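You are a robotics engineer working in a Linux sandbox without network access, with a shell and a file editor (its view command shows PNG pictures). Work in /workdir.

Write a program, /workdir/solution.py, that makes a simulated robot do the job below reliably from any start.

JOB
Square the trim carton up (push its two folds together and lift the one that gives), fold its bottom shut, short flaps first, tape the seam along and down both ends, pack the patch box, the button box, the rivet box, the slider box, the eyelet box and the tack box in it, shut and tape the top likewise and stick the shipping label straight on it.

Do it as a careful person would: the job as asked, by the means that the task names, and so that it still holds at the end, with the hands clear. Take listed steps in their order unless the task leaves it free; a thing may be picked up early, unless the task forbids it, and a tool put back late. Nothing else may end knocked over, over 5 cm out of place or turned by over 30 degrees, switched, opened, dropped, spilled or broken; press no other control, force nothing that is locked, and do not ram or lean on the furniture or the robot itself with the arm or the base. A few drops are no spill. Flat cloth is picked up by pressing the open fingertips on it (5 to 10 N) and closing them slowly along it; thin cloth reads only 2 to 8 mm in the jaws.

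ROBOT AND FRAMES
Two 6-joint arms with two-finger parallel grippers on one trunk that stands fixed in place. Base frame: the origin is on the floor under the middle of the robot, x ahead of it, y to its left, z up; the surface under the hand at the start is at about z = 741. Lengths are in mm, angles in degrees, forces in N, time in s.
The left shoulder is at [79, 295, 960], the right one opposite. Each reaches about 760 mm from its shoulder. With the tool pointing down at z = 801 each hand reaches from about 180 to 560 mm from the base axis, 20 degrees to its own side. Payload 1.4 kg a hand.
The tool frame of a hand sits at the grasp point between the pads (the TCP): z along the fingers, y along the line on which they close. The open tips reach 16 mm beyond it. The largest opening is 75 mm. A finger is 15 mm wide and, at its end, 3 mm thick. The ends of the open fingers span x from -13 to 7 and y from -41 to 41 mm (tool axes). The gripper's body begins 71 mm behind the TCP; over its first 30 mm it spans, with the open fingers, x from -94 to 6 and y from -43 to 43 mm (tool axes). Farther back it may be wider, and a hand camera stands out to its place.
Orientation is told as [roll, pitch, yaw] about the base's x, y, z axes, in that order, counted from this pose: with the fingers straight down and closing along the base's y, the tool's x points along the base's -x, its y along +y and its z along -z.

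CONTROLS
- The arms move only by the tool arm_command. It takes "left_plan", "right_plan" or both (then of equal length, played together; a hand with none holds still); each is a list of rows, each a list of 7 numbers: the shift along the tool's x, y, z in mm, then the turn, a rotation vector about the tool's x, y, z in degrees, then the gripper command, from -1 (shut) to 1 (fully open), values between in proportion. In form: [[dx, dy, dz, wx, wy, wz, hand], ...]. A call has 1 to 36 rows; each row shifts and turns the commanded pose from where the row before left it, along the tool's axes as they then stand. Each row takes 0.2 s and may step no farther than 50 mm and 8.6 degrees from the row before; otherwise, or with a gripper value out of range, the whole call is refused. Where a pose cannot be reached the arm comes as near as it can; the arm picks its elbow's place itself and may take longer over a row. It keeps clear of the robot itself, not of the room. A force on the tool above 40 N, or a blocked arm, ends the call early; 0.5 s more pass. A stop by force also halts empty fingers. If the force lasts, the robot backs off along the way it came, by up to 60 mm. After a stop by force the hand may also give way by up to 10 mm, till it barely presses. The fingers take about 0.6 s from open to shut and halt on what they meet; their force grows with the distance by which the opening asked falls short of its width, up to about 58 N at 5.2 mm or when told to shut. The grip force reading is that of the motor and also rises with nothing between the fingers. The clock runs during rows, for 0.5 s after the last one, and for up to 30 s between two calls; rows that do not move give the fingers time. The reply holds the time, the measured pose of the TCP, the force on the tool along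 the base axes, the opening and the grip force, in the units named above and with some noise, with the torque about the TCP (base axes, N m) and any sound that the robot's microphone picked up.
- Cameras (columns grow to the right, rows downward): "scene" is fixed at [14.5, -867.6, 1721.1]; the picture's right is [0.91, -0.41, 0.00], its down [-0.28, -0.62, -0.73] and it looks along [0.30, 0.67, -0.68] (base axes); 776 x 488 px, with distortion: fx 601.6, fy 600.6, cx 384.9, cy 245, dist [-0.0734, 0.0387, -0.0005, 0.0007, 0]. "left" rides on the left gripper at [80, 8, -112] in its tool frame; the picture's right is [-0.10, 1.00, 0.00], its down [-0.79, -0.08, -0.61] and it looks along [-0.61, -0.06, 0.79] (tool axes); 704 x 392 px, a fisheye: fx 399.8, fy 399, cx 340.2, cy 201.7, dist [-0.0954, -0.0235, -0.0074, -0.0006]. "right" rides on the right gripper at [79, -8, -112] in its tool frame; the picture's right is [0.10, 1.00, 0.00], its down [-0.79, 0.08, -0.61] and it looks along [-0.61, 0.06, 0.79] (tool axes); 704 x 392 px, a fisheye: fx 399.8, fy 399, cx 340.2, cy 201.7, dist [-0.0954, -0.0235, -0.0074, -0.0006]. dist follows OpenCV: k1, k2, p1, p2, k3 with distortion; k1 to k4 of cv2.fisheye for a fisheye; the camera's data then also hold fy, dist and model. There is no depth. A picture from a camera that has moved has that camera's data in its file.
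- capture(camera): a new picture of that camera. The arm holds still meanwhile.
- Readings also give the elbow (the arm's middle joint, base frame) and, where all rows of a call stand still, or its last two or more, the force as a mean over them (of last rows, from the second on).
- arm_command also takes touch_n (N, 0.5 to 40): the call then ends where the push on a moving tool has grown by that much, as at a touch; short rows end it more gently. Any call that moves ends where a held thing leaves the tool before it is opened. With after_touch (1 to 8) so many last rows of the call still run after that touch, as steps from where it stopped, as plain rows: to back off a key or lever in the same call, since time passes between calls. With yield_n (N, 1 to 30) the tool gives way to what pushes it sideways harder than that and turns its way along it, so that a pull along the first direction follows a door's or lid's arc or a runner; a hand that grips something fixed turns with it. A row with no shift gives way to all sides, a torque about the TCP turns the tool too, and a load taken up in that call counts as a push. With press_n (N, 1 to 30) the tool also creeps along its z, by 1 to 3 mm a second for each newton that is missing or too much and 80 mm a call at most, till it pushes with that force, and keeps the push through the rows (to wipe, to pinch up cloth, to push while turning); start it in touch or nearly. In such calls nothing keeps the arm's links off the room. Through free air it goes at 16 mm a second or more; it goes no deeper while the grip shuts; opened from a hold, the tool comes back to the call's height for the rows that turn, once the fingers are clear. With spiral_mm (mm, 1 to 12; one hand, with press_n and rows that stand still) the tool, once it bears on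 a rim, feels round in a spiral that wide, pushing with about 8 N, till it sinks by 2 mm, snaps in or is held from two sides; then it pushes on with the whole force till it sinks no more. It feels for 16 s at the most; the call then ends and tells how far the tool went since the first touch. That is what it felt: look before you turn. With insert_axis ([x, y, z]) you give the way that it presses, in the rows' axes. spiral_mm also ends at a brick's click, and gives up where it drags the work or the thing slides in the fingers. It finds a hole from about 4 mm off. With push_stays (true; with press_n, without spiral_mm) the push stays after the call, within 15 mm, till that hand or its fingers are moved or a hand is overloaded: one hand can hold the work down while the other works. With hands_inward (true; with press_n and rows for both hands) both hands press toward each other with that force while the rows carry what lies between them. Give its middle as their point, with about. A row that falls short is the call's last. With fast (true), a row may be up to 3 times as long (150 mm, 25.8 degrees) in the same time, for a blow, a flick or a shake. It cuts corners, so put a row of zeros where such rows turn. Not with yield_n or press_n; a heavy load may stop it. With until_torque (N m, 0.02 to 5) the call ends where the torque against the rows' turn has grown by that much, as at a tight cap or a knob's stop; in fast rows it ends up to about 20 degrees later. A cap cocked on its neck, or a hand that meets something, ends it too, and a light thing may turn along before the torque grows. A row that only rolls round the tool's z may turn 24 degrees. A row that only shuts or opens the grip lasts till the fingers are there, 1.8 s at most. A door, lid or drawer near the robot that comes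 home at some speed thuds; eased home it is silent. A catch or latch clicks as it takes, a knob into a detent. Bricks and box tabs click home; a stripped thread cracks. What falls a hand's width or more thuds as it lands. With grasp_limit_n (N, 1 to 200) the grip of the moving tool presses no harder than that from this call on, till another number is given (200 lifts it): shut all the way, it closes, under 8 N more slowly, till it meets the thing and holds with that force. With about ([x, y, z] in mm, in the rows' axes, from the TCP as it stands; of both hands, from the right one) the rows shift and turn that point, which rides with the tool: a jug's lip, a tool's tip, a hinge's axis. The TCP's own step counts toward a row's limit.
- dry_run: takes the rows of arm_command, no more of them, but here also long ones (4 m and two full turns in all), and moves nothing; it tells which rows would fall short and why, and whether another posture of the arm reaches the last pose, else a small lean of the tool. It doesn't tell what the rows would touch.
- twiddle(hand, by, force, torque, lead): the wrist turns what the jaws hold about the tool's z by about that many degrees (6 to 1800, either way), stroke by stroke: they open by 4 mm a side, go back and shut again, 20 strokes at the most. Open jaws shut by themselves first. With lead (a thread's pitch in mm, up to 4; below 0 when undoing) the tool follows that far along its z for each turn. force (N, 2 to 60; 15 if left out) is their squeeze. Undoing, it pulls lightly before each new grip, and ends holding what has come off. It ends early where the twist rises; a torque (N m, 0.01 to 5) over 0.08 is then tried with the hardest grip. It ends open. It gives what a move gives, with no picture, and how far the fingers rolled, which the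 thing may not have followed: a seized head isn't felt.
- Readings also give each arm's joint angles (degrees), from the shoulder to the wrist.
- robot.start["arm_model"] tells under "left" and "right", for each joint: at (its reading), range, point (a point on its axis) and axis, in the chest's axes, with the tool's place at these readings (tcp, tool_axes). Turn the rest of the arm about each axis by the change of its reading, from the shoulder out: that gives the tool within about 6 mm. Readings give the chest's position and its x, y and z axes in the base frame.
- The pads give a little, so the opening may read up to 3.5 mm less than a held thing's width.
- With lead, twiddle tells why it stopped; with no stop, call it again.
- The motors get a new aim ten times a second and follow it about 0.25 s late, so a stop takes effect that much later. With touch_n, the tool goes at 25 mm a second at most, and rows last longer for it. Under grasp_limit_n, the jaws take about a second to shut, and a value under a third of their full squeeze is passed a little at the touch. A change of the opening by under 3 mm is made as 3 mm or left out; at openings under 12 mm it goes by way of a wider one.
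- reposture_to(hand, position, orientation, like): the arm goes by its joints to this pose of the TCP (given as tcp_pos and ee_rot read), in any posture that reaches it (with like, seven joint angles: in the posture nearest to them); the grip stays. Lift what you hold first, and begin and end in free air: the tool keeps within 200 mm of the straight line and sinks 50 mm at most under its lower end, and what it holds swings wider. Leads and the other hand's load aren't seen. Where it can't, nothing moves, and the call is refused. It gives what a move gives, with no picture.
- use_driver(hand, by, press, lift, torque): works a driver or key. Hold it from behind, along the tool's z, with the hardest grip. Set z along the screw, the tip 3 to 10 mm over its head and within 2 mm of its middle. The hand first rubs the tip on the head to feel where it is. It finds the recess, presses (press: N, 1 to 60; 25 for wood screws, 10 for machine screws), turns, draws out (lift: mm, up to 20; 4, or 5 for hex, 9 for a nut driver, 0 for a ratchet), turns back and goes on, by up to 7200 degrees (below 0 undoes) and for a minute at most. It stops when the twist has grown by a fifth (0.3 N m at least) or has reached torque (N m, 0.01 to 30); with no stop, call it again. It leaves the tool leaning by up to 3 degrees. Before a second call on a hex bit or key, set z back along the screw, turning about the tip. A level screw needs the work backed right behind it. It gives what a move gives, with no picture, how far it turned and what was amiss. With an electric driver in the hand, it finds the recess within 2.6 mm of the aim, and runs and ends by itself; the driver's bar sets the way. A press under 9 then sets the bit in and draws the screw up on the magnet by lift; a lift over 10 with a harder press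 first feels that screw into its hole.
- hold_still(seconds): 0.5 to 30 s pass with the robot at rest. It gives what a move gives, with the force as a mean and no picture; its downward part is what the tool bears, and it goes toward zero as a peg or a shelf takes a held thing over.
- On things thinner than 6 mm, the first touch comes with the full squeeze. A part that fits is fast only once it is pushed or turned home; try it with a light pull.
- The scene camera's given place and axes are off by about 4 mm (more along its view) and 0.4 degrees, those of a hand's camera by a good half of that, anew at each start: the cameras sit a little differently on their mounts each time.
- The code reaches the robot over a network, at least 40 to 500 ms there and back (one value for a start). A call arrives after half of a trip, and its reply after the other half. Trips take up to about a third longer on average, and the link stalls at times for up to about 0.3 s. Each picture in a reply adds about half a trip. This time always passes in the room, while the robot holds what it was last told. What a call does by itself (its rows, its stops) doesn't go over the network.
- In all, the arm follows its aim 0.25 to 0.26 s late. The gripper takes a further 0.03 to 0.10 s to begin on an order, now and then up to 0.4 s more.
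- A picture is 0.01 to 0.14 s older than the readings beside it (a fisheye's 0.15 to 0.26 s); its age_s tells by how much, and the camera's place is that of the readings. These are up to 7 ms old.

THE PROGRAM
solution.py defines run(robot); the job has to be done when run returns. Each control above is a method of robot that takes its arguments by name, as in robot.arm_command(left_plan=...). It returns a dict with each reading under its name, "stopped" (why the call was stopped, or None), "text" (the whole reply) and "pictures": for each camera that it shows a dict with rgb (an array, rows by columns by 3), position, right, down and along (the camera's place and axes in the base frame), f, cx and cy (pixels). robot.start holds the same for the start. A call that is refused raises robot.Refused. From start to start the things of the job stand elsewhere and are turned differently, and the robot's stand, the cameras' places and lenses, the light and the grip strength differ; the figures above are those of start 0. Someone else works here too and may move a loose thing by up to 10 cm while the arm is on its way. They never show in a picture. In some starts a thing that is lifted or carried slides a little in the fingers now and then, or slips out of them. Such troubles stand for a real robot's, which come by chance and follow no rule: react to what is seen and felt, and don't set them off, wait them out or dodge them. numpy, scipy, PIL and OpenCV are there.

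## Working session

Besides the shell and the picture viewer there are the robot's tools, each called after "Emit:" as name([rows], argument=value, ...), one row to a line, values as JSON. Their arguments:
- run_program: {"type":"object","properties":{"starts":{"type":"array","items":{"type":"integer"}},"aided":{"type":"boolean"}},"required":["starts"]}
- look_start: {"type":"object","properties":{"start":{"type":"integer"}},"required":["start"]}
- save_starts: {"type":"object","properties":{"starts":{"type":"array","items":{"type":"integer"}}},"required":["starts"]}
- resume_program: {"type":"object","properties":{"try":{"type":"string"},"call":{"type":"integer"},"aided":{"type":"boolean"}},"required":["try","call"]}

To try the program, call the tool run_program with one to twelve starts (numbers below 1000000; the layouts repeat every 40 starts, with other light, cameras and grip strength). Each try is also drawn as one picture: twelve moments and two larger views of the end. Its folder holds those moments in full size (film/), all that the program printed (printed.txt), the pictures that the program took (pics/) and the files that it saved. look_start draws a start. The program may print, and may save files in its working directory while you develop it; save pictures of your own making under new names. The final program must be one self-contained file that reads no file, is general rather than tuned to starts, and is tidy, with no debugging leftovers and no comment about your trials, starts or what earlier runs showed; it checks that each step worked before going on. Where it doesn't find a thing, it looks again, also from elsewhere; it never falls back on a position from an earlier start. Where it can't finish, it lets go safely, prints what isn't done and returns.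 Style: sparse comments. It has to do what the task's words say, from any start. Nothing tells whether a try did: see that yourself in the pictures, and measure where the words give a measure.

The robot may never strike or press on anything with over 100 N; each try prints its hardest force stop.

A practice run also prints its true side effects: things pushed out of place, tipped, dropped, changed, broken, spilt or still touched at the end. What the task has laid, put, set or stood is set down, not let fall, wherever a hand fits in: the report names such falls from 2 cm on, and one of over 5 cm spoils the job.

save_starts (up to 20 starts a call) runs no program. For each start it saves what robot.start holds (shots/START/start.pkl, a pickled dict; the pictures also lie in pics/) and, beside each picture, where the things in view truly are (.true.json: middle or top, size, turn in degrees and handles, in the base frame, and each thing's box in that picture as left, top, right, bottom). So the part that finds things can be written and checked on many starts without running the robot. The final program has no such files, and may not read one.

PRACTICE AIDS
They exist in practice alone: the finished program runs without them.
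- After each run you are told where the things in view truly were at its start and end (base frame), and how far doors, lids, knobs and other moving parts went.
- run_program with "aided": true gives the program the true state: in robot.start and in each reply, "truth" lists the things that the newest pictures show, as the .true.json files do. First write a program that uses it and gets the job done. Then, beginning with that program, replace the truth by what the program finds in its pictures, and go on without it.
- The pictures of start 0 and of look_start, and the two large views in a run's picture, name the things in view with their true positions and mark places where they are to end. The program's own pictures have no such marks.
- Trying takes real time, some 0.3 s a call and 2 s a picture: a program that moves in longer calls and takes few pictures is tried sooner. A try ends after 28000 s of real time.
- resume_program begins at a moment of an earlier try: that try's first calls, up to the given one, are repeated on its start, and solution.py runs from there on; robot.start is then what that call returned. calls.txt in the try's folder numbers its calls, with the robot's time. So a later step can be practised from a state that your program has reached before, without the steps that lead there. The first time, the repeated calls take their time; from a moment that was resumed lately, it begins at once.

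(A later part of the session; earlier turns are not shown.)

```bash
cd /workdir && W=150 ./lg.sh 092 20 "^== 6" "^#29" | tail -22;  W=170 ./lg.sh 092 20 "^#66[0-4]" "^#70" | head -20; grep -A3 "found table" runs/092_start2[069]/log.txt | cut -c1-120; W=200 ./lg.sh 092 20 "^== 2" "^== 3"
```

```text
#252 roll (-136, -27, -3, 5, 1) at -137,1,-26 F 5,0,0 w 21.8 lean -4
#253 roll (-136, -12, -2, 5, 1) at -137,1,-11 F 5,-1,0 w 21.8 lean -4
#254 roll (-136, -6, -1, 1.5, 1) at -126,-8,-1 F 1,1,0 w 21.8 lean -3
#255 roll (-135, 10, 1, 1, 0) at -117,4,5 F 0,1,1 w 21.8 lean -3
#256 roll (-122, 13, 3, 1, -2) at -102,6,6 F 0,0,-1 w 21.8 lean -1
#257 roll (-110, 12, 4, 1, -7) at -91,6,6 F 1,0,-7 w 21.8 lean -0
#258 roll (-80, 12, 6, 1, -8) at -68,1,6 F 1,0,-8 w 21.8 lean 3
#259 roll (-48, 12, 7, 1, -10) at -39,2,7 F 1,-1,-10 w 21.8 lean 5
#261 roll (-10, 12, 9, 1, -8) at -5,-2,7 F 1,0,-8 w 21.8 lean 7
#262 roll (30, 12, 15, 1, -7) at 37,-3,8 F 1,0,-6 w 21.8 lean 13
#263 roll (65, 12, 24, 1, -7) at 74,-1,8 F 0,-1,-7 w 21.8 lean 22
#264 roll (92, 12, 33, 1, -6) at 100,-4,8 F 0,0,-5 w 21.8 lean 31
#265 roll (108, 12, 40, 0, -5) at 110,-2,8 F 0,0,-3 w 21.8 lean 39
#266 roll (124, 10, 47, 0, -2) at 130,-4,6 F 0,0,0 w 21.8 lean 45
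#267 roll (136, -4, 51) at 136,-4,5 F 0,0,0 w 21.8 lean 50
  SHORT #268 right row 2 (row 2: the arm would meet the robot's body; short by 6.0 mm and 0.0 degrees)
#268 TROUBLE an arm was stopped tape:1871>run_tape:1832>roll:1347>go:405>play:385
  SHORT #271 right row 1 (row 1: the arm would meet the robot's body; short by 12.0 mm and 1.0 degrees)
  KEY #272 heard snap
#277 WARN drift right [-0.2 -2.2 -1.3  1.3  1.2  1.2]
#282 watch C 413,-60,878 yaw 53 up 0,0,100 sh 88 fl 90,99,90,99|0,0,0,0 e 1,-1,0 0.1 sh 0 fl 0,0,0,1 sup 24,0,165
#297 search tape gun
#660 roll (92, 12, 33, 1, -6) at 101,-4,8 F 0,0,-5 w 21.8 lean 31
#661 roll (108, 12, 40, 0, -5) at 108,1,8 F 0,0,-3 w 21.8 lean 40
#662 roll (124, 10, 47, 0, -2) at 130,-2,3 F 0,0,0 w 21.8 lean 46
#663 roll (136, -4, 51) at 135,-4,-2 F 0,1,1 w 21.8 lean 50
#664 roll (136, -22, 52) at 137,-6,-14 F 0,1,0 w 21.8 lean 51
  SHORT #665 right row 1 (row 1: the arm would meet the robot's body; short by 6.0 mm and 2.0 degrees)
#665 TROUBLE an arm was stopped tape:1871>run_tape:1832>roll:1347>go:405>play:385
  SHORT #668 right row 1 (row 1: the arm would meet the robot's body; short by 14.0 mm and 1.0 degrees)
  KEY #670 heard snap, thud
#670 WARN drift right [-0.2 -2.8 -0.5  1.3  0.9  1. ]
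#673 WARN drift right [ 1.4 -1.1  1.7 -0.8  1.   0.7]
#675 watch C 406,-46,794 yaw 51 up 0,0,100 sh 98 fl 90,96,90,96|90,99,90,99 e -2,0,1 -0.5 sh 5 fl 0,1,0,0 sup 24,0,159
#690 search tape gun
#705 search tape gun sup -4,-64,72
runs/092_start20/log.txt:#45 found table 273 612 -667
runs/092_start20/log.txt-     carton C 461,-56,747 yaw -15 up 0,-100,0 sh 2 fl 0,0,0,0|0,0,0,0 e -1,0,-1 0.8 sh 0 fl 0,0
runs/092_start20/log.txt-     gun 462,-495,769 13 e 3,5,0 1.7 tilt 0
runs/092_start20/log.txt-     label 606,-305,815 -170 e 2,-3,0 0.5 tilt 0
--
runs/092_start26/log.txt:#30 found table 178 512 -777
runs/092_start26/log.txt-     carton C 325,-145,747 yaw -2 up 0,-100,0 sh 2 fl 0,0,0,0|0,0,0,0 e 0,-3,-1 0.2 sh 0 fl 0,0
runs/092_start26/log.txt-     gun 492,-593,769 10 e 0,3,0 1.0 tilt 0
runs/092_start26/log.txt-     label 569,-333,815 155 e -1,1,0 -0.6 tilt 0
--
runs/092_start29/log.txt:#30 found table 218 417 -862
runs/092_start29/log.txt-     carton C 448,-223,747 yaw 33 up 0,-100,0 sh 2 fl 0,0,0,0|0,0,0,0 e -1,2,-1 0.1 sh 0 fl 0,0
runs/092_start29/log.txt-     gun 378,-654,769 8 e 2,7,0 2.0 tilt 0
runs/092_start29/log.txt-     label 634,-546,815 -145 e 2,-12,0 -4.4 tilt 0
== 2 square the carton up: call 109, t=220 (real 101)
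#109 clamp [20. 20.] ((-1, 40), (-1, 35))
#110 WARN drift left [-0.3 -0.2 -0.7  1.8 -0.2 -0.7]
#112 carry | l 387,131,860 F 4,-13,-4 | r 396,-124,863 F -1,9,0
#113 carry | l 433,112,844 F 3,-12,-4 | r 439,-144,843 F 0,10,-2
#117 watch C 433,-15,830 yaw 1 up 0,-100,0 sh 84 e 1,1,0 -0.2 sh -0 fl 0,0,0,0 sup 24,0,82
#117 clamp [ 9. 11.] ((-1, 65), (-1, 65))
#120 carry | l 397,113,919 F 0,-8,2 | r 404,-141,924 F 0,10,0
#121 carry | l 381,117,890 F 0,-10,-1 | r 383,-135,889 F 0,9,0
#128 watch NONE sup 16,0,92 17,0,208 6,0,213
#128 TROUBLE the carton is not to be seen stand_on_its_top:1642>bring:1636>carry:1623>watch:1449
#134 watch NONE sup 12,0,91 16,0,207 5,0,212
#134 TROUBLE the carton is not to be seen recover:1481>watch:1449
#140 watch NONE sup 14,0,92 14,0,206 5,-1,213
#140 TROUBLE the carton is not to be seen recover:1481>watch:1449
#144 WARN drift right [-1.9 -0.4  0.4 -0.3 -1.4 -1.1] sup 17,0,92
#146 watch C 375,-8,878 yaw -0 up 0,0,100 sh 91 e 1,2,1 0.8 sh -0 fl 0,0,0,0 sup 15,0,205 16,0,205
== 3 stand it bottom up: call 146, t=350 (real 213)
```

```bash
cd /workdir/tmp && ls ../runs/092_start26/*search* ../runs/092_start29/*search* | head -20 | sed 's/.*start//' | tr '\n' ' '; python3 v9.py 092:26:330/search/0,2 092:29:712/search/0,2
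```

```text
26/see_331_search.pkl 26/see_346_search.pkl 26/see_367_search.pkl 26/see_382_search.pkl 26/see_403_search.pkl 26/see_418_search.pkl 26/see_439_search.pkl 26/see_454_search.pkl 26/see_475_search.pkl 26/see_490_search.pkl 26/see_511_search.pkl 26/see_526_search.pkl 29/see_117_search.pkl 29/see_221_search.pkl 29/see_713_search.pkl 29/see_728_search.pkl 29/see_749_search.pkl 29/see_764_search.pkl 29/see_785_search.pkl 29/see_800_search.pkl Traceback (most recent call last):
  File "/workdir/tmp/v9.py", line 4, in <module>
    n,kind,*sel=n.split('/'); k,vs,a=load(path(n,kind)); ims+= [vs[int(i)].rgb for i in sel[0].split(',')] if sel else [v.rgb for v in vs[-2:]]
                                     ~~~~^^^^^^^^^^^^^^
  File "/workdir/tmp/lib.py", line 49, in load
    k,vs,a=_load(f); st=int(f.split('/')[-2].split('start')[1])
           ~~~~~^^^
  File "/workdir/tmp/lib.py", line 16, in load
    kind, vs, args = pickle.load(open(f,'rb')); out=[]
                                 ~~~~^^^^^^^^
FileNotFoundError: [Errno 2] No such file or directory: '/workdir/runs/092_start26/see_330_search.pkl'
```

```bash
cd /workdir/tmp && python3 v9.py 092:26:331/search/0,3 092:29:713/search/0,3; cd ..; grep -h "held thing left" runs/08[5-9]*/log.txt runs/09*/log.txt | awk '{print $7}' | sort | uniq -c; for f in runs/088*/log.txt runs/09[02]*/log.txt; do grep -B1 -A2 "right hand): the held" $f | cut -c1-75 | grep -vE "WARN" | tr '\n' '|' | sed 's/stopped in//g; s/(right hand): the held thing left the tool//g; s/|--|/\n   /g' | cut -c1-190; echo; done | grep .
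```

```text
      5 (left
     26 (right
#658 label 615,-337,814 157 e -1,-3,-1 0.0 tilt 0 sup 47,98,56|  STOP #666  row 2 ; th|#675 label 375,10,846 -103 e 2,2,-6 -1.7 tilt 7 sup 29,88,97|#684 label 376,12,846 -100 e -1,2,0 1.6 ti
#213 fold 75 extra 1.4 0.6 l in -4 up 0 r in -5 up -9|  STOP #214  row 3 ; th|#215 fold 90 extra 0.0 0.0 l in -4 up -9 r in -5 up -9|#216 fold 105 extra 0.0 0.1 l in -10 up -12 r in -5 up -9
   #510 fold 58 extra 0.0 -0.1 l in 1 up 0 r in -1 up -5|  STOP #511  row 3 ; th|#512 fold 75 extra 0.0 -0.3 l in 1 up -3 r in -1 up -5|#513 fold 90 extra 0.0 -0.9 l in -1 up -9 r in -1 up -
   #570 gun 367,-618,769 35 e 1,3,0 -0.5 tilt 0 sup 40,100,18|  STOP #577  row 4 ; th|#577 TROUBLE a held thing slipped out of the fingers tape:1828>run_tape:179|#585 watch C 409,-49,794 yaw
   #599 gun 381,-630,769 40 e 2,2,0 -0.4 tilt 0 sup 40,100,19|  STOP #603  row 3 ; th|#603 TROUBLE a held thing slipped out of the fingers tape:1825>take_gun:174|#611 watch C 410,-48,794 yaw
#171 fold 15 extra 0.1 -0.6 l in 0 up 0 r in -5 up -9|  STOP #172  row 3 ; th|#173 fold 28 extra 0.0 -0.5 l in -1 up 0 r in -8 up -10|#174 fold 40 extra 0.0 -0.6 l in 5 up 0 r in -7 up -10|
#202 fold 40 extra 0.5 -1.5 l in 0 up 0 r in -6 up -10|  STOP #203  row 3 ; th|#204 fold 58 extra 0.0 -0.5 l in -6 up -5 r in -7 up -10|#205 fold 75 extra 0.1 0.5 l in -5 up -2 r in -7 up -1
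#145 fold 58 extra 0.0 -1.4 l in 4 up -1 r in -4 up -9|  STOP #146  row 4 ; th|#147 fold 75 extra 0.0 -1.5 l in 2 up -3 r in -6 up -10|#148 fold 90 extra 0.0 -1.5 l in 0 up -11 r in -6 up -1
#201 fold 90 extra 0.0 1.5 l in -4 up -8 r in -7 up -13|  STOP #202  row 2 ; th|#203 fold 105 extra 0.0 0.1 l in -4 up -10 r in -8 up -13|#204 fold 120 extra 0.0 -1.5 l in -11 up -18 r in -7
#217 fold 105 extra 0.0 0.8 l in -1 up -5 r in -8 up -12|  STOP #218  row 2 ; th|#219 fold 120 extra 0.0 -1.5 l in -9 up -16 r in -5 up -11|#220 fold 135 extra 0.0 -1.5 l in -14 up -18 r in 
#174 fold 58 extra 0.0 -1.2 l in 5 up -1 r in -8 up -10|  STOP #175  row 1 ; th|#176 fold 75 extra 0.0 -1.2 l in 0 up 0 r in -8 up -10|#177 fold 90 extra 0.0 -1.5 l in -1 up -6 r in -9 up -1
   #567 gun 357,-558,769 43 e 2,1,0 -0.2 tilt 0 sup 39,98,18|  STOP #573  row 5 ; th|#573 TROUBLE a held thing slipped out of the fingers tape:1863>run_tape:181|
#144 gun 497,-558,769 -9 e -11,2,0 -0.1 tilt 0 sup 30,33,47|  STOP #148  row 4 ; th|#148 TROUBLE a held thing slipped out of the fingers ready_gun:1800>move_gu|#153 watch C 375,-9,878 yaw 2 
   #206 fold 120 extra 0.0 1.2 l in -6 up -9 r in -5 up -14|  STOP #207  row 2 ; th|#208 fold 135 extra 0.0 -1.5 l in -14 up -17 r in -5 up -13|#209 fold 146 extra 0.0 -1.5 l in -9 up -13 r 
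#184 fold 120 extra 0.0 -1.3 l in -4 up -12 r in -4 up -10|  STOP #185  row 1 ; th|#186 fold 135 extra 0.0 -1.5 l in -14 up -18 r in -2 up -9|#187 fold 146 extra 0.0 -1.5 l in -9 up -14 r in
#164 fold 40 extra 0.0 -1.5 l in 3 up 0 r in -4 up -12|  STOP #165  row 4 ; th|#166 fold 58 extra 1.1 0.5 l in -20 up -10 r in -5 up -12|#167 fold 75 extra 0.7 2.5 l in -15 up -12 r in -7 up
#198 fold 58 extra 0.0 0.1 l in -6 up -6 r in -3 up -8|  STOP #199  row 3 ; th|#200 fold 75 extra 0.0 0.8 l in -6 up -4 r in -4 up -8|#201 fold 90 extra 0.0 0.8 l in -7 up -10 r in -4 up -8|
#567 fold 40 extra 0.8 -1.5 l in -4 up 0 r in -4 up -5|  STOP #568  row 3 ; th|#569 fold 58 extra 0.0 -0.9 l in 1 up -3 r in -3 up -5|#570 fold 75 extra 0.0 -1.2 l in 1 up -5 r in -4 up -5|
#281 fold 105 extra 0.0 1.0 l in -6 up -2 r in -6 up -12|  STOP #282  row 2 ; th|#283 fold 120 extra 0.0 -0.8 l in -10 up -16 r in -4 up -12|#284 fold 135 extra 0.0 -1.5 l in -11 up -17 r in
#208 fold 75 extra 0.0 -1.5 l in 2 up 0 r in -8 up -10|  STOP #209  row 3 ; th|#210 fold 90 extra 0.0 -1.1 l in -3 up -5 r in -8 up -10|#211 fold 105 extra 0.0 -0.4 l in -11 up -12 r in -7 u
   #306 roll (170, -36, 34) at 173,-2,-33 F 0,1,0 w 21.8 lean 33|  STOP #310  row 35 ; t|  KEY #310 heard thud|#310 TROUBLE a held thing slipped out of the fingers tape:1873>put_gun:1774|
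#232 fold 58 extra 0.0 -1.4 l in 7 up -1 r in -4 up -7|  STOP #233  row 4 ; th|#234 fold 75 extra 0.0 -1.2 l in 0 up -1 r in -6 up -8|#235 fold 90 extra 0.0 -1.2 l in -3 up -6 r in -6 up -8|
#511 fold 40 extra 0.1 -0.1 l in -1 up 1 r in -3 up -6|  STOP #512  row 4 ; th|#513 fold 58 extra 0.0 -0.2 l in 4 up 0 r in -3 up -6|#514 fold 75 extra 0.0 -1.1 l in 4 up -3 r in -4 up -6|
#200 grasped eyelet box (1, 1, 35, 0) w 39.2|  STOP #201  row 3 ; th|#201 TROUBLE a held thing slipped out of the fingers make_room:2080>clear_w|#206 watch C 398,-125,747 yaw 3 up 0,-100,0 s
   #688 roll (170, -36, 34) at 169,-2,-36 F 1,2,1 w 21.9 lean 34|  STOP #692  row 35 ; t|  KEY #692 heard thud|#692 TROUBLE a held thing slipped out of the fingers tape:1873>put_gun:1774|
```

View /workdir/tmp/m.png

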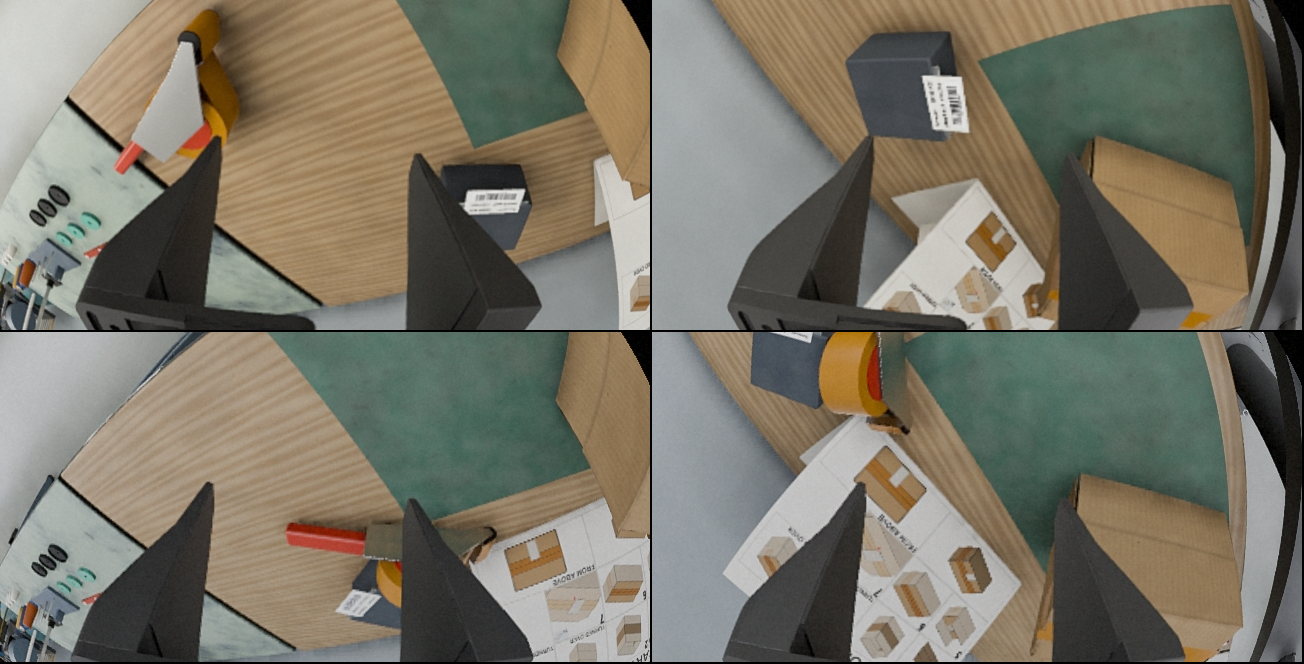

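```bash
cd /workdir/tmp && cat > q4.py <<'E'
from lib import *
import base64
def states(run): return {x['n']:x for x in map(json.loads,open('/workdir/runs/%s/state.txt'%run))}
for run,ns in (('092_start26',range(306,312)),('092_start29',range(688,694)),('092_start28',None),('090_start13',None),('088_start2',(575,576,577,602,603)),('090_start4',(571,572,573))):
    S=states(run); print(run)
    if ns is None:
        n=int(re.search(r'#(\d+) roll \(170',open('/workdir/runs/%s/log.txt'%run).read())[1]); ns=range(n+3,n+7)
    for n in ns:
        x=S[n]; L=x['last']; d=pickle.loads(base64.b64decode(x['job']))[0]; held=d['gun_held'][1]
        p,R=V(*L['right_tcp_pos']),rpy(*L['right_ee_rot']); G=gun_spheres(held); P=G[:,:3]@R.T+p; k=(P[:,2]-G[:,3]).argmin()
        print(' ',n,L['time_s'],I(p),'q',I(L['right_joint angles']),'w',L['right_grip_width'],'low',I(P[k]),'%d'%(P[k,2]-G[k,3]-741),'Gz',I((R@held[1])[2]*100))
E
python3 q4.py
```

```text
092_start26
  306 668.6 216,101,1084 q 86,-2,0,113,3,135,-20 w 21.8 low 298,47,903 150 Gz -82,58,0
  307 670.5 216,101,1084 q 86,-2,0,113,3,135,-20 w 21.8 low 298,47,903 150 Gz -82,58,0
  308 674.0 216,101,1084 q 86,-2,0,113,3,135,-20 w 21.8 low 298,47,903 150 Gz -82,58,0
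  309 677.8 272,52,1255 q 69,-2,0,68,45,113,-9 w 21.8 low 305,38,1053 299 Gz -96,28,0
  310 685.8 403,-580,1036 q -45,18,0,76,55,81,31 w 0.0 low 429,-422,906 153 Gz -65,-38,66
  311 690.7 272,-151,1063 q 34,-11,0,96,73,84,-16 w 74.7 low 166,-248,916 163 Gz -68,1,73
092_start29
  688 1536.6 218,102,1082 q 85,-2,0,112,3,133,-18 w 21.9 low 296,52,899 145 Gz -84,55,1
  689 1538.5 218,102,1082 q 85,-2,0,112,3,133,-18 w 21.9 low 296,52,899 145 Gz -84,55,1
  690 1542.1 218,102,1082 q 85,-2,0,112,3,133,-18 w 21.9 low 296,52,899 145 Gz -84,55,1
  691 1545.9 275,54,1258 q 67,-1,0,66,46,110,-8 w 21.9 low 302,45,1055 301 Gz -97,25,1
  692 1553.8 469,-511,949 q -44,26,0,96,34,54,72 w 0.0 low 459,-416,923 159 Gz 11,-57,82
  693 1559.6 270,-146,1057 q 34,-10,0,96,73,83,-14 w 75.1 low 157,-237,912 159 Gz -67,-2,74
092_start28
  299 658.6 264,62,1268 q 72,-1,0,66,44,117,-8 w 21.8 low 280,29,1065 311 Gz -96,28,-4
  300 667.0 318,-448,897 q -34,7,0,115,53,97,68 w 21.8 low 381,-283,791 38 Gz -47,-3,88
  301 669.3 309,-476,803 q -52,27,0,119,38,74,71 w 21.8 low 441,-320,781 27 Gz -5,-1,100
  302 670.9 312,-478,768 q -52,34,0,120,32,73,71 w 21.8 low 444,-321,747 -5 Gz -5,-1,100
090_start13
  261 539.6 270,56,1260 q 68,-2,0,68,44,111,-8 w 21.8 low 280,24,1056 303 Gz -97,25,-2
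  262 547.6 434,-522,906 q -47,27,0,100,34,58,68 w 21.8 low 423,-426,879 116 Gz 6,-49,87
  263 549.8 340,-519,808 q -54,33,0,110,40,69,80 w 21.8 low 364,-450,807 43 Gz 3,-1,100
  264 551.3 339,-518,771 q -55,39,0,111,33,68,80 w 21.8 low 363,-449,770 6 Gz 3,-1,100
088_start2Traceback (most recent call last):
  File "/workdir/tmp/q4.py", line 9, in <module>
    x=S[n]; L=x['last']; d=pickle.loads(base64.b64decode(x['job']))[0]; held=d['gun_held'][1]
      ~^^^
KeyError: 575
```

```bash
cd /workdir/tmp && cat > st.py <<'E'
from lib import *
import base64
def states(run): return {x['n']:x for x in map(json.loads,open('/workdir/runs/%s/state.txt'%run))}
class R_: pass
def jobat(run,n):
    x=states(run)[n]; r=R_(); r.start=pickle.load(open('/workdir/shots/0/start.pkl','rb')); r.start.update(x['last']); job=Job(r); a=job.arms
    fixed={k:a.room[k] for k in ('fixed','table')}
    d,a.error,a.weight,a.load,a.room,a.slack,a.holds,a.gain=pickle.loads(base64.b64decode(x['job'])); a.room.update(fixed)
    for k,(cls,v) in d.items():
        if cls: o=object.__new__(globals()[cls]); o.__dict__.update(v); v=o
        setattr(job,k,v)
    a.sent={s:(np.array(v[0]),np.array(v[1])) for s,v in x['cmd'].items()}; a.grip=x['grip']; a.correct(a.error); return job
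def nearest(a,s,q,groups=None,top=3):
    P,r=a.spheres(s,q); n=len(P); nl=len(a.load[s]); nf=n-15-nl-17; out=[]
    lab=lambda k:"finger" if k<nf else "body" if k<nf+12 else "wrist" if k<nf+14 else "cam" if k<nf+17 else "load" if k<n-15 else "arm%d"%(k-n+15)
    for g,B in a.room.items():
        if groups and g not in groups: continue
        for j,(c,T,h) in enumerate(B):
            d=(np.linalg.norm(np.maximum(np.abs((P-c)@T)-h,0),axis=1)-r)[:-2]; k=d.argmin(); out.append((int(d[k]),'%s%d-%s@%s'%(g,j,lab(k),I(P[k]))))
    return sorted(out)[:top]
E
cat > q5.py <<'E'
from st import *
for d in sorted(glob.glob('/workdir/runs/09[02]_*')):
    run=d.split('/')[-1]; L=open(d+'/log.txt').read()
    for m in list(re.finditer(r'#(\d+) roll \(136, -4, 51',L))[:2]:
        n=int(m[1]); o=[]
        for k in (1,2,3,4):
            try: a=jobat(run,n+k).arms
            except KeyError: continue
            o.append(nearest(a,'right',a.motors('right',a.sent['right']),['fixed'],2)+[I(a.last['right_joint angles'])])
        print(run[4:],n,min(o),a.error['right'][3:6])
E
python3 q5.py | cut -c1-190 | awk 'NR%2==1 || /start20/'
```

```text
start10 302 [(7, 'fixed2-wrist@44,59,1138'), (50, 'fixed0-arm12@59,-280,961'), '93,5,0,113,-8,146,-33'] [-1.  -1.  -1.8]
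start12 362 [(14, 'fixed2-wrist@50,65,1149'), (49, 'fixed0-arm12@83,-277,961'), '95,6,0,111,-10,146,-34'] [4.8 1.4 0.3]
start13 588 [(15, 'fixed2-arm1@50,42,1090'), (52, 'fixed0-arm12@57,-278,964'), '91,15,0,122,-27,144,-35'] [-1.1  0.6 -0.3]
start14 601 [(17, 'fixed2-arm3@52,-30,1106'), (55, 'fixed0-arm12@51,-278,967'), '90,16,0,122,-26,143,-36'] [-3.8  0.4 -0.2]
start18 630 [(10, 'fixed2-arm1@46,36,1090'), (52, 'fixed0-arm12@57,-283,964'), '92,15,0,123,-28,146,-37'] [-1.5 -2.6  0.4]
start2 647 [(15, 'fixed2-arm1@50,45,1094'), (52, 'fixed0-arm12@61,-280,964'), '92,16,0,121,-27,146,-36'] [-1.  -1.  -0.3]
start4 646 [(19, 'fixed2-arm1@54,44,1094'), (52, 'fixed0-arm12@67,-281,964'), '92,16,0,120,-28,145,-37'] [ 0.6 -0.1  1.1]
start57 389 [(16, 'fixed2-wrist@54,58,1139'), (51, 'fixed0-arm12@51,-272,962'), '90,4,0,116,-9,140,-33'] [-2.4  1.9 -4.5]
start9 655 [(15, 'fixed2-arm1@50,48,1095'), (54, 'fixed0-arm12@64,-279,965'), '92,16,0,120,-26,146,-34'] [-0.4 -0.9 -0.8]
start20 267 [(8, 'fixed2-wrist@46,56,1148'), (46, 'fixed0-arm12@82,-285,958'), '96,4,0,108,-5,148,-35'] [ 4.4 -1.   2.8]
start20 331 [(11, 'fixed2-wrist@50,47,1150'), (46, 'fixed0-arm12@82,-285,958'), '96,4,0,114,-11,147,-38'] [ 4.4 -1.   2.8]
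start23 287 [(10, 'fixed2-wrist@48,55,1142'), (50, 'fixed0-arm12@61,-277,962'), '92,4,0,114,-8,146,-30'] [-0.3 -1.2 -6. ]
start24 342 [(7, 'fixed2-wrist@45,58,1142'), (49, 'fixed0-arm12@63,-278,960'), '93,5,0,114,-8,146,-32'] [ 0.4 -0.4 -2.8]
start25 364 [(13, 'fixed2-wrist@51,60,1138'), (48, 'fixed0-arm12@56,-274,960'), '91,4,0,115,-8,141,-38'] [-0.8  3.   2.5]
start26 296 [(3, 'fixed2-wrist@40,58,1140'), (56, 'fixed0-arm12@50,-282,967'), '92,6,0,114,-8,145,-36'] [-3.3 -1.8  0.2]
start27 622 [(21, 'fixed2-arm1@57,47,1094'), (47, 'fixed0-arm12@83,-271,958'), '94,14,0,122,-29,145,-31'] [ 5.1  2.8 -2.2]
start28 600 [(10, 'fixed2-arm1@45,44,1092'), (50, 'fixed0-arm12@65,-284,961'), '93,16,0,120,-26,148,-36'] [ 0.  -2.7  1. ]
```

```bash
cd /workdir/tmp && cat > q6.py <<'E'
from st import *
rows=[(-140,35,-3),(-175,25,-3),(-175,-43,-3),(-136,-49,-3,5),(-136,-12,-2,5,1),(-110,12,4,1,-7),(-48,12,7,1,-10),(30,12,15,1,-7),(92,12,33,1,-6),(124,10,47,0,-2),(136,-4,51),(136,-22,52),(134,-24,52,-5,-1),(134,-35,51,-6,-2),(134,-46,47,-6,-2),(170,-36,34),(170,0,25),(160,120,15)]
for run,n in (('092_start20',260),('092_start20',658),('092_start23',280)):
  job=jobat(run,n); a=job.arms; print(run,n)
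  for x,y,yaw in ((410,-52,52),(422,-52,52),(434,-52,52),(422,-52,49),(422,-52,56),(410,-52,49),(422,-66,52),(422,-38,52),(410,-52,58)):
    C=job.carton.rested((x,y),upright(yaw)); plan=Taping(a,C,job.gun_held); mj=(99,);mc=(99,); ml=99
    for r in rows:
        try: q=a.solve('right',*plan.gun(*r)[:2])
        except Failed: q=None
        if q is None: mj=min(mj,(-9,r)); continue
        m=np.minimum(q-a.kin['right'].lim[:,0],a.kin['right'].lim[:,1]-q); mj=min(mj,(int(m.min()),r,int(m.argmin()))); mc=min(mc,nearest(a,'right',q,['fixed'],1)[0])
    for p in (plan.astride(50,72,85),plan.astride(50,48,0,0,17),plan.beside(16),plan.beside(0,60)):
        ml=min(ml,a.kin['left'].margin(a.solve('left',*p[:2])))
    print(' ',x,y,yaw,mj,mc,'left %d'%ml)
E
python3 q6.py
```

```text
092_start20 260
  410 -52 52 (22, (134, -35, 51, -6, -2), 4) (11, 'fixed2-wrist@48,61,1124') left 34
  422 -52 52 (24, (134, -35, 51, -6, -2), 4) (22, 'fixed2-wrist@60,61,1124') left 31
  434 -52 52 (26, (134, -35, 51, -6, -2), 4) (34, 'fixed2-wrist@72,61,1124') left 29
  422 -52 49 (22, (134, -35, 51, -6, -2), 4) (31, 'fixed2-arm1@67,53,1157') left 27
  422 -52 56 (26, (134, -35, 51, -6, -2), 4) (13, 'fixed2-wrist@53,35,1124') left 36
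  410 -52 49 (21, (134, -35, 51, -6, -2), 4) (20, 'fixed2-arm1@55,53,1158') left 30
  422 -66 52 (24, (134, -35, 51, -6, -2), 4) (20, 'fixed2-wrist@60,47,1124') left 32
  422 -38 52 (24, (134, -35, 51, -6, -2), 4) (25, 'fixed2-arm1@61,47,1157') left 31
  410 -52 58 (26, (134, -35, 51, -6, -2), 4) (0, 'fixed2-wrist@38,22,1124') left 36
092_start20 658
  410 -52 52 (22, (134, -35, 51, -6, -2), 4) (11, 'fixed2-wrist@48,61,1041') left 46
  422 -52 52 (24, (134, -35, 51, -6, -2), 4) (22, 'fixed2-wrist@60,61,1041') left 45
  434 -52 52 (26, (134, -35, 51, -6, -2), 4) (34, 'fixed2-wrist@72,61,1041') left 45
  422 -52 49 (22, (134, -35, 51, -6, -2), 4) (31, 'fixed2-arm1@67,53,1074') left 44
  422 -52 56 (26, (134, -35, 51, -6, -2), 4) (13, 'fixed2-wrist@53,35,1041') left 47
  410 -52 49 (21, (134, -35, 51, -6, -2), 4) (20, 'fixed2-arm1@55,53,1075') left 44
  422 -66 52 (24, (134, -35, 51, -6, -2), 4) (20, 'fixed2-wrist@60,47,1041') left 46
  422 -38 52 (24, (134, -35, 51, -6, -2), 4) (25, 'fixed2-arm1@61,47,1074') left 45
  410 -52 58 (26, (134, -35, 51, -6, -2), 4) (0, 'fixed2-wrist@38,22,1041') left 49
092_start23 280
  410 -52 52 (25, (134, -35, 51, -6, -2), 4) (11, 'fixed2-wrist@48,61,1124') left 40
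  422 -52 52 (27, (134, -35, 51, -6, -2), 4) (22, 'fixed2-wrist@60,61,1124') left 38
  434 -52 52 (26, (-175, 25, -3), 2) (33, 'fixed2-arm3@68,-50,1162') left 36
  422 -52 49 (25, (134, -35, 51, -6, -2), 4) (29, 'fixed2-arm3@64,-30,1163') left 34
  422 -52 56 (-9, (-175, 25, -3)) (13, 'fixed2-wrist@53,35,1124') left 39
  410 -52 49 (23, (134, -24, 52, -5, -1), 4) (19, 'fixed2-arm1@54,52,1157') left 36
  422 -66 52 (27, (134, -35, 51, -6, -2), 4) (20, 'fixed2-wrist@60,47,1124') left 38
  422 -38 52 (27, (134, -35, 51, -6, -2), 4) (24, 'fixed2-arm1@59,46,1156') left 37
  410 -52 58 (17, (-175, 25, -3), 2) (0, 'fixed2-wrist@38,22,1124') left 39
```

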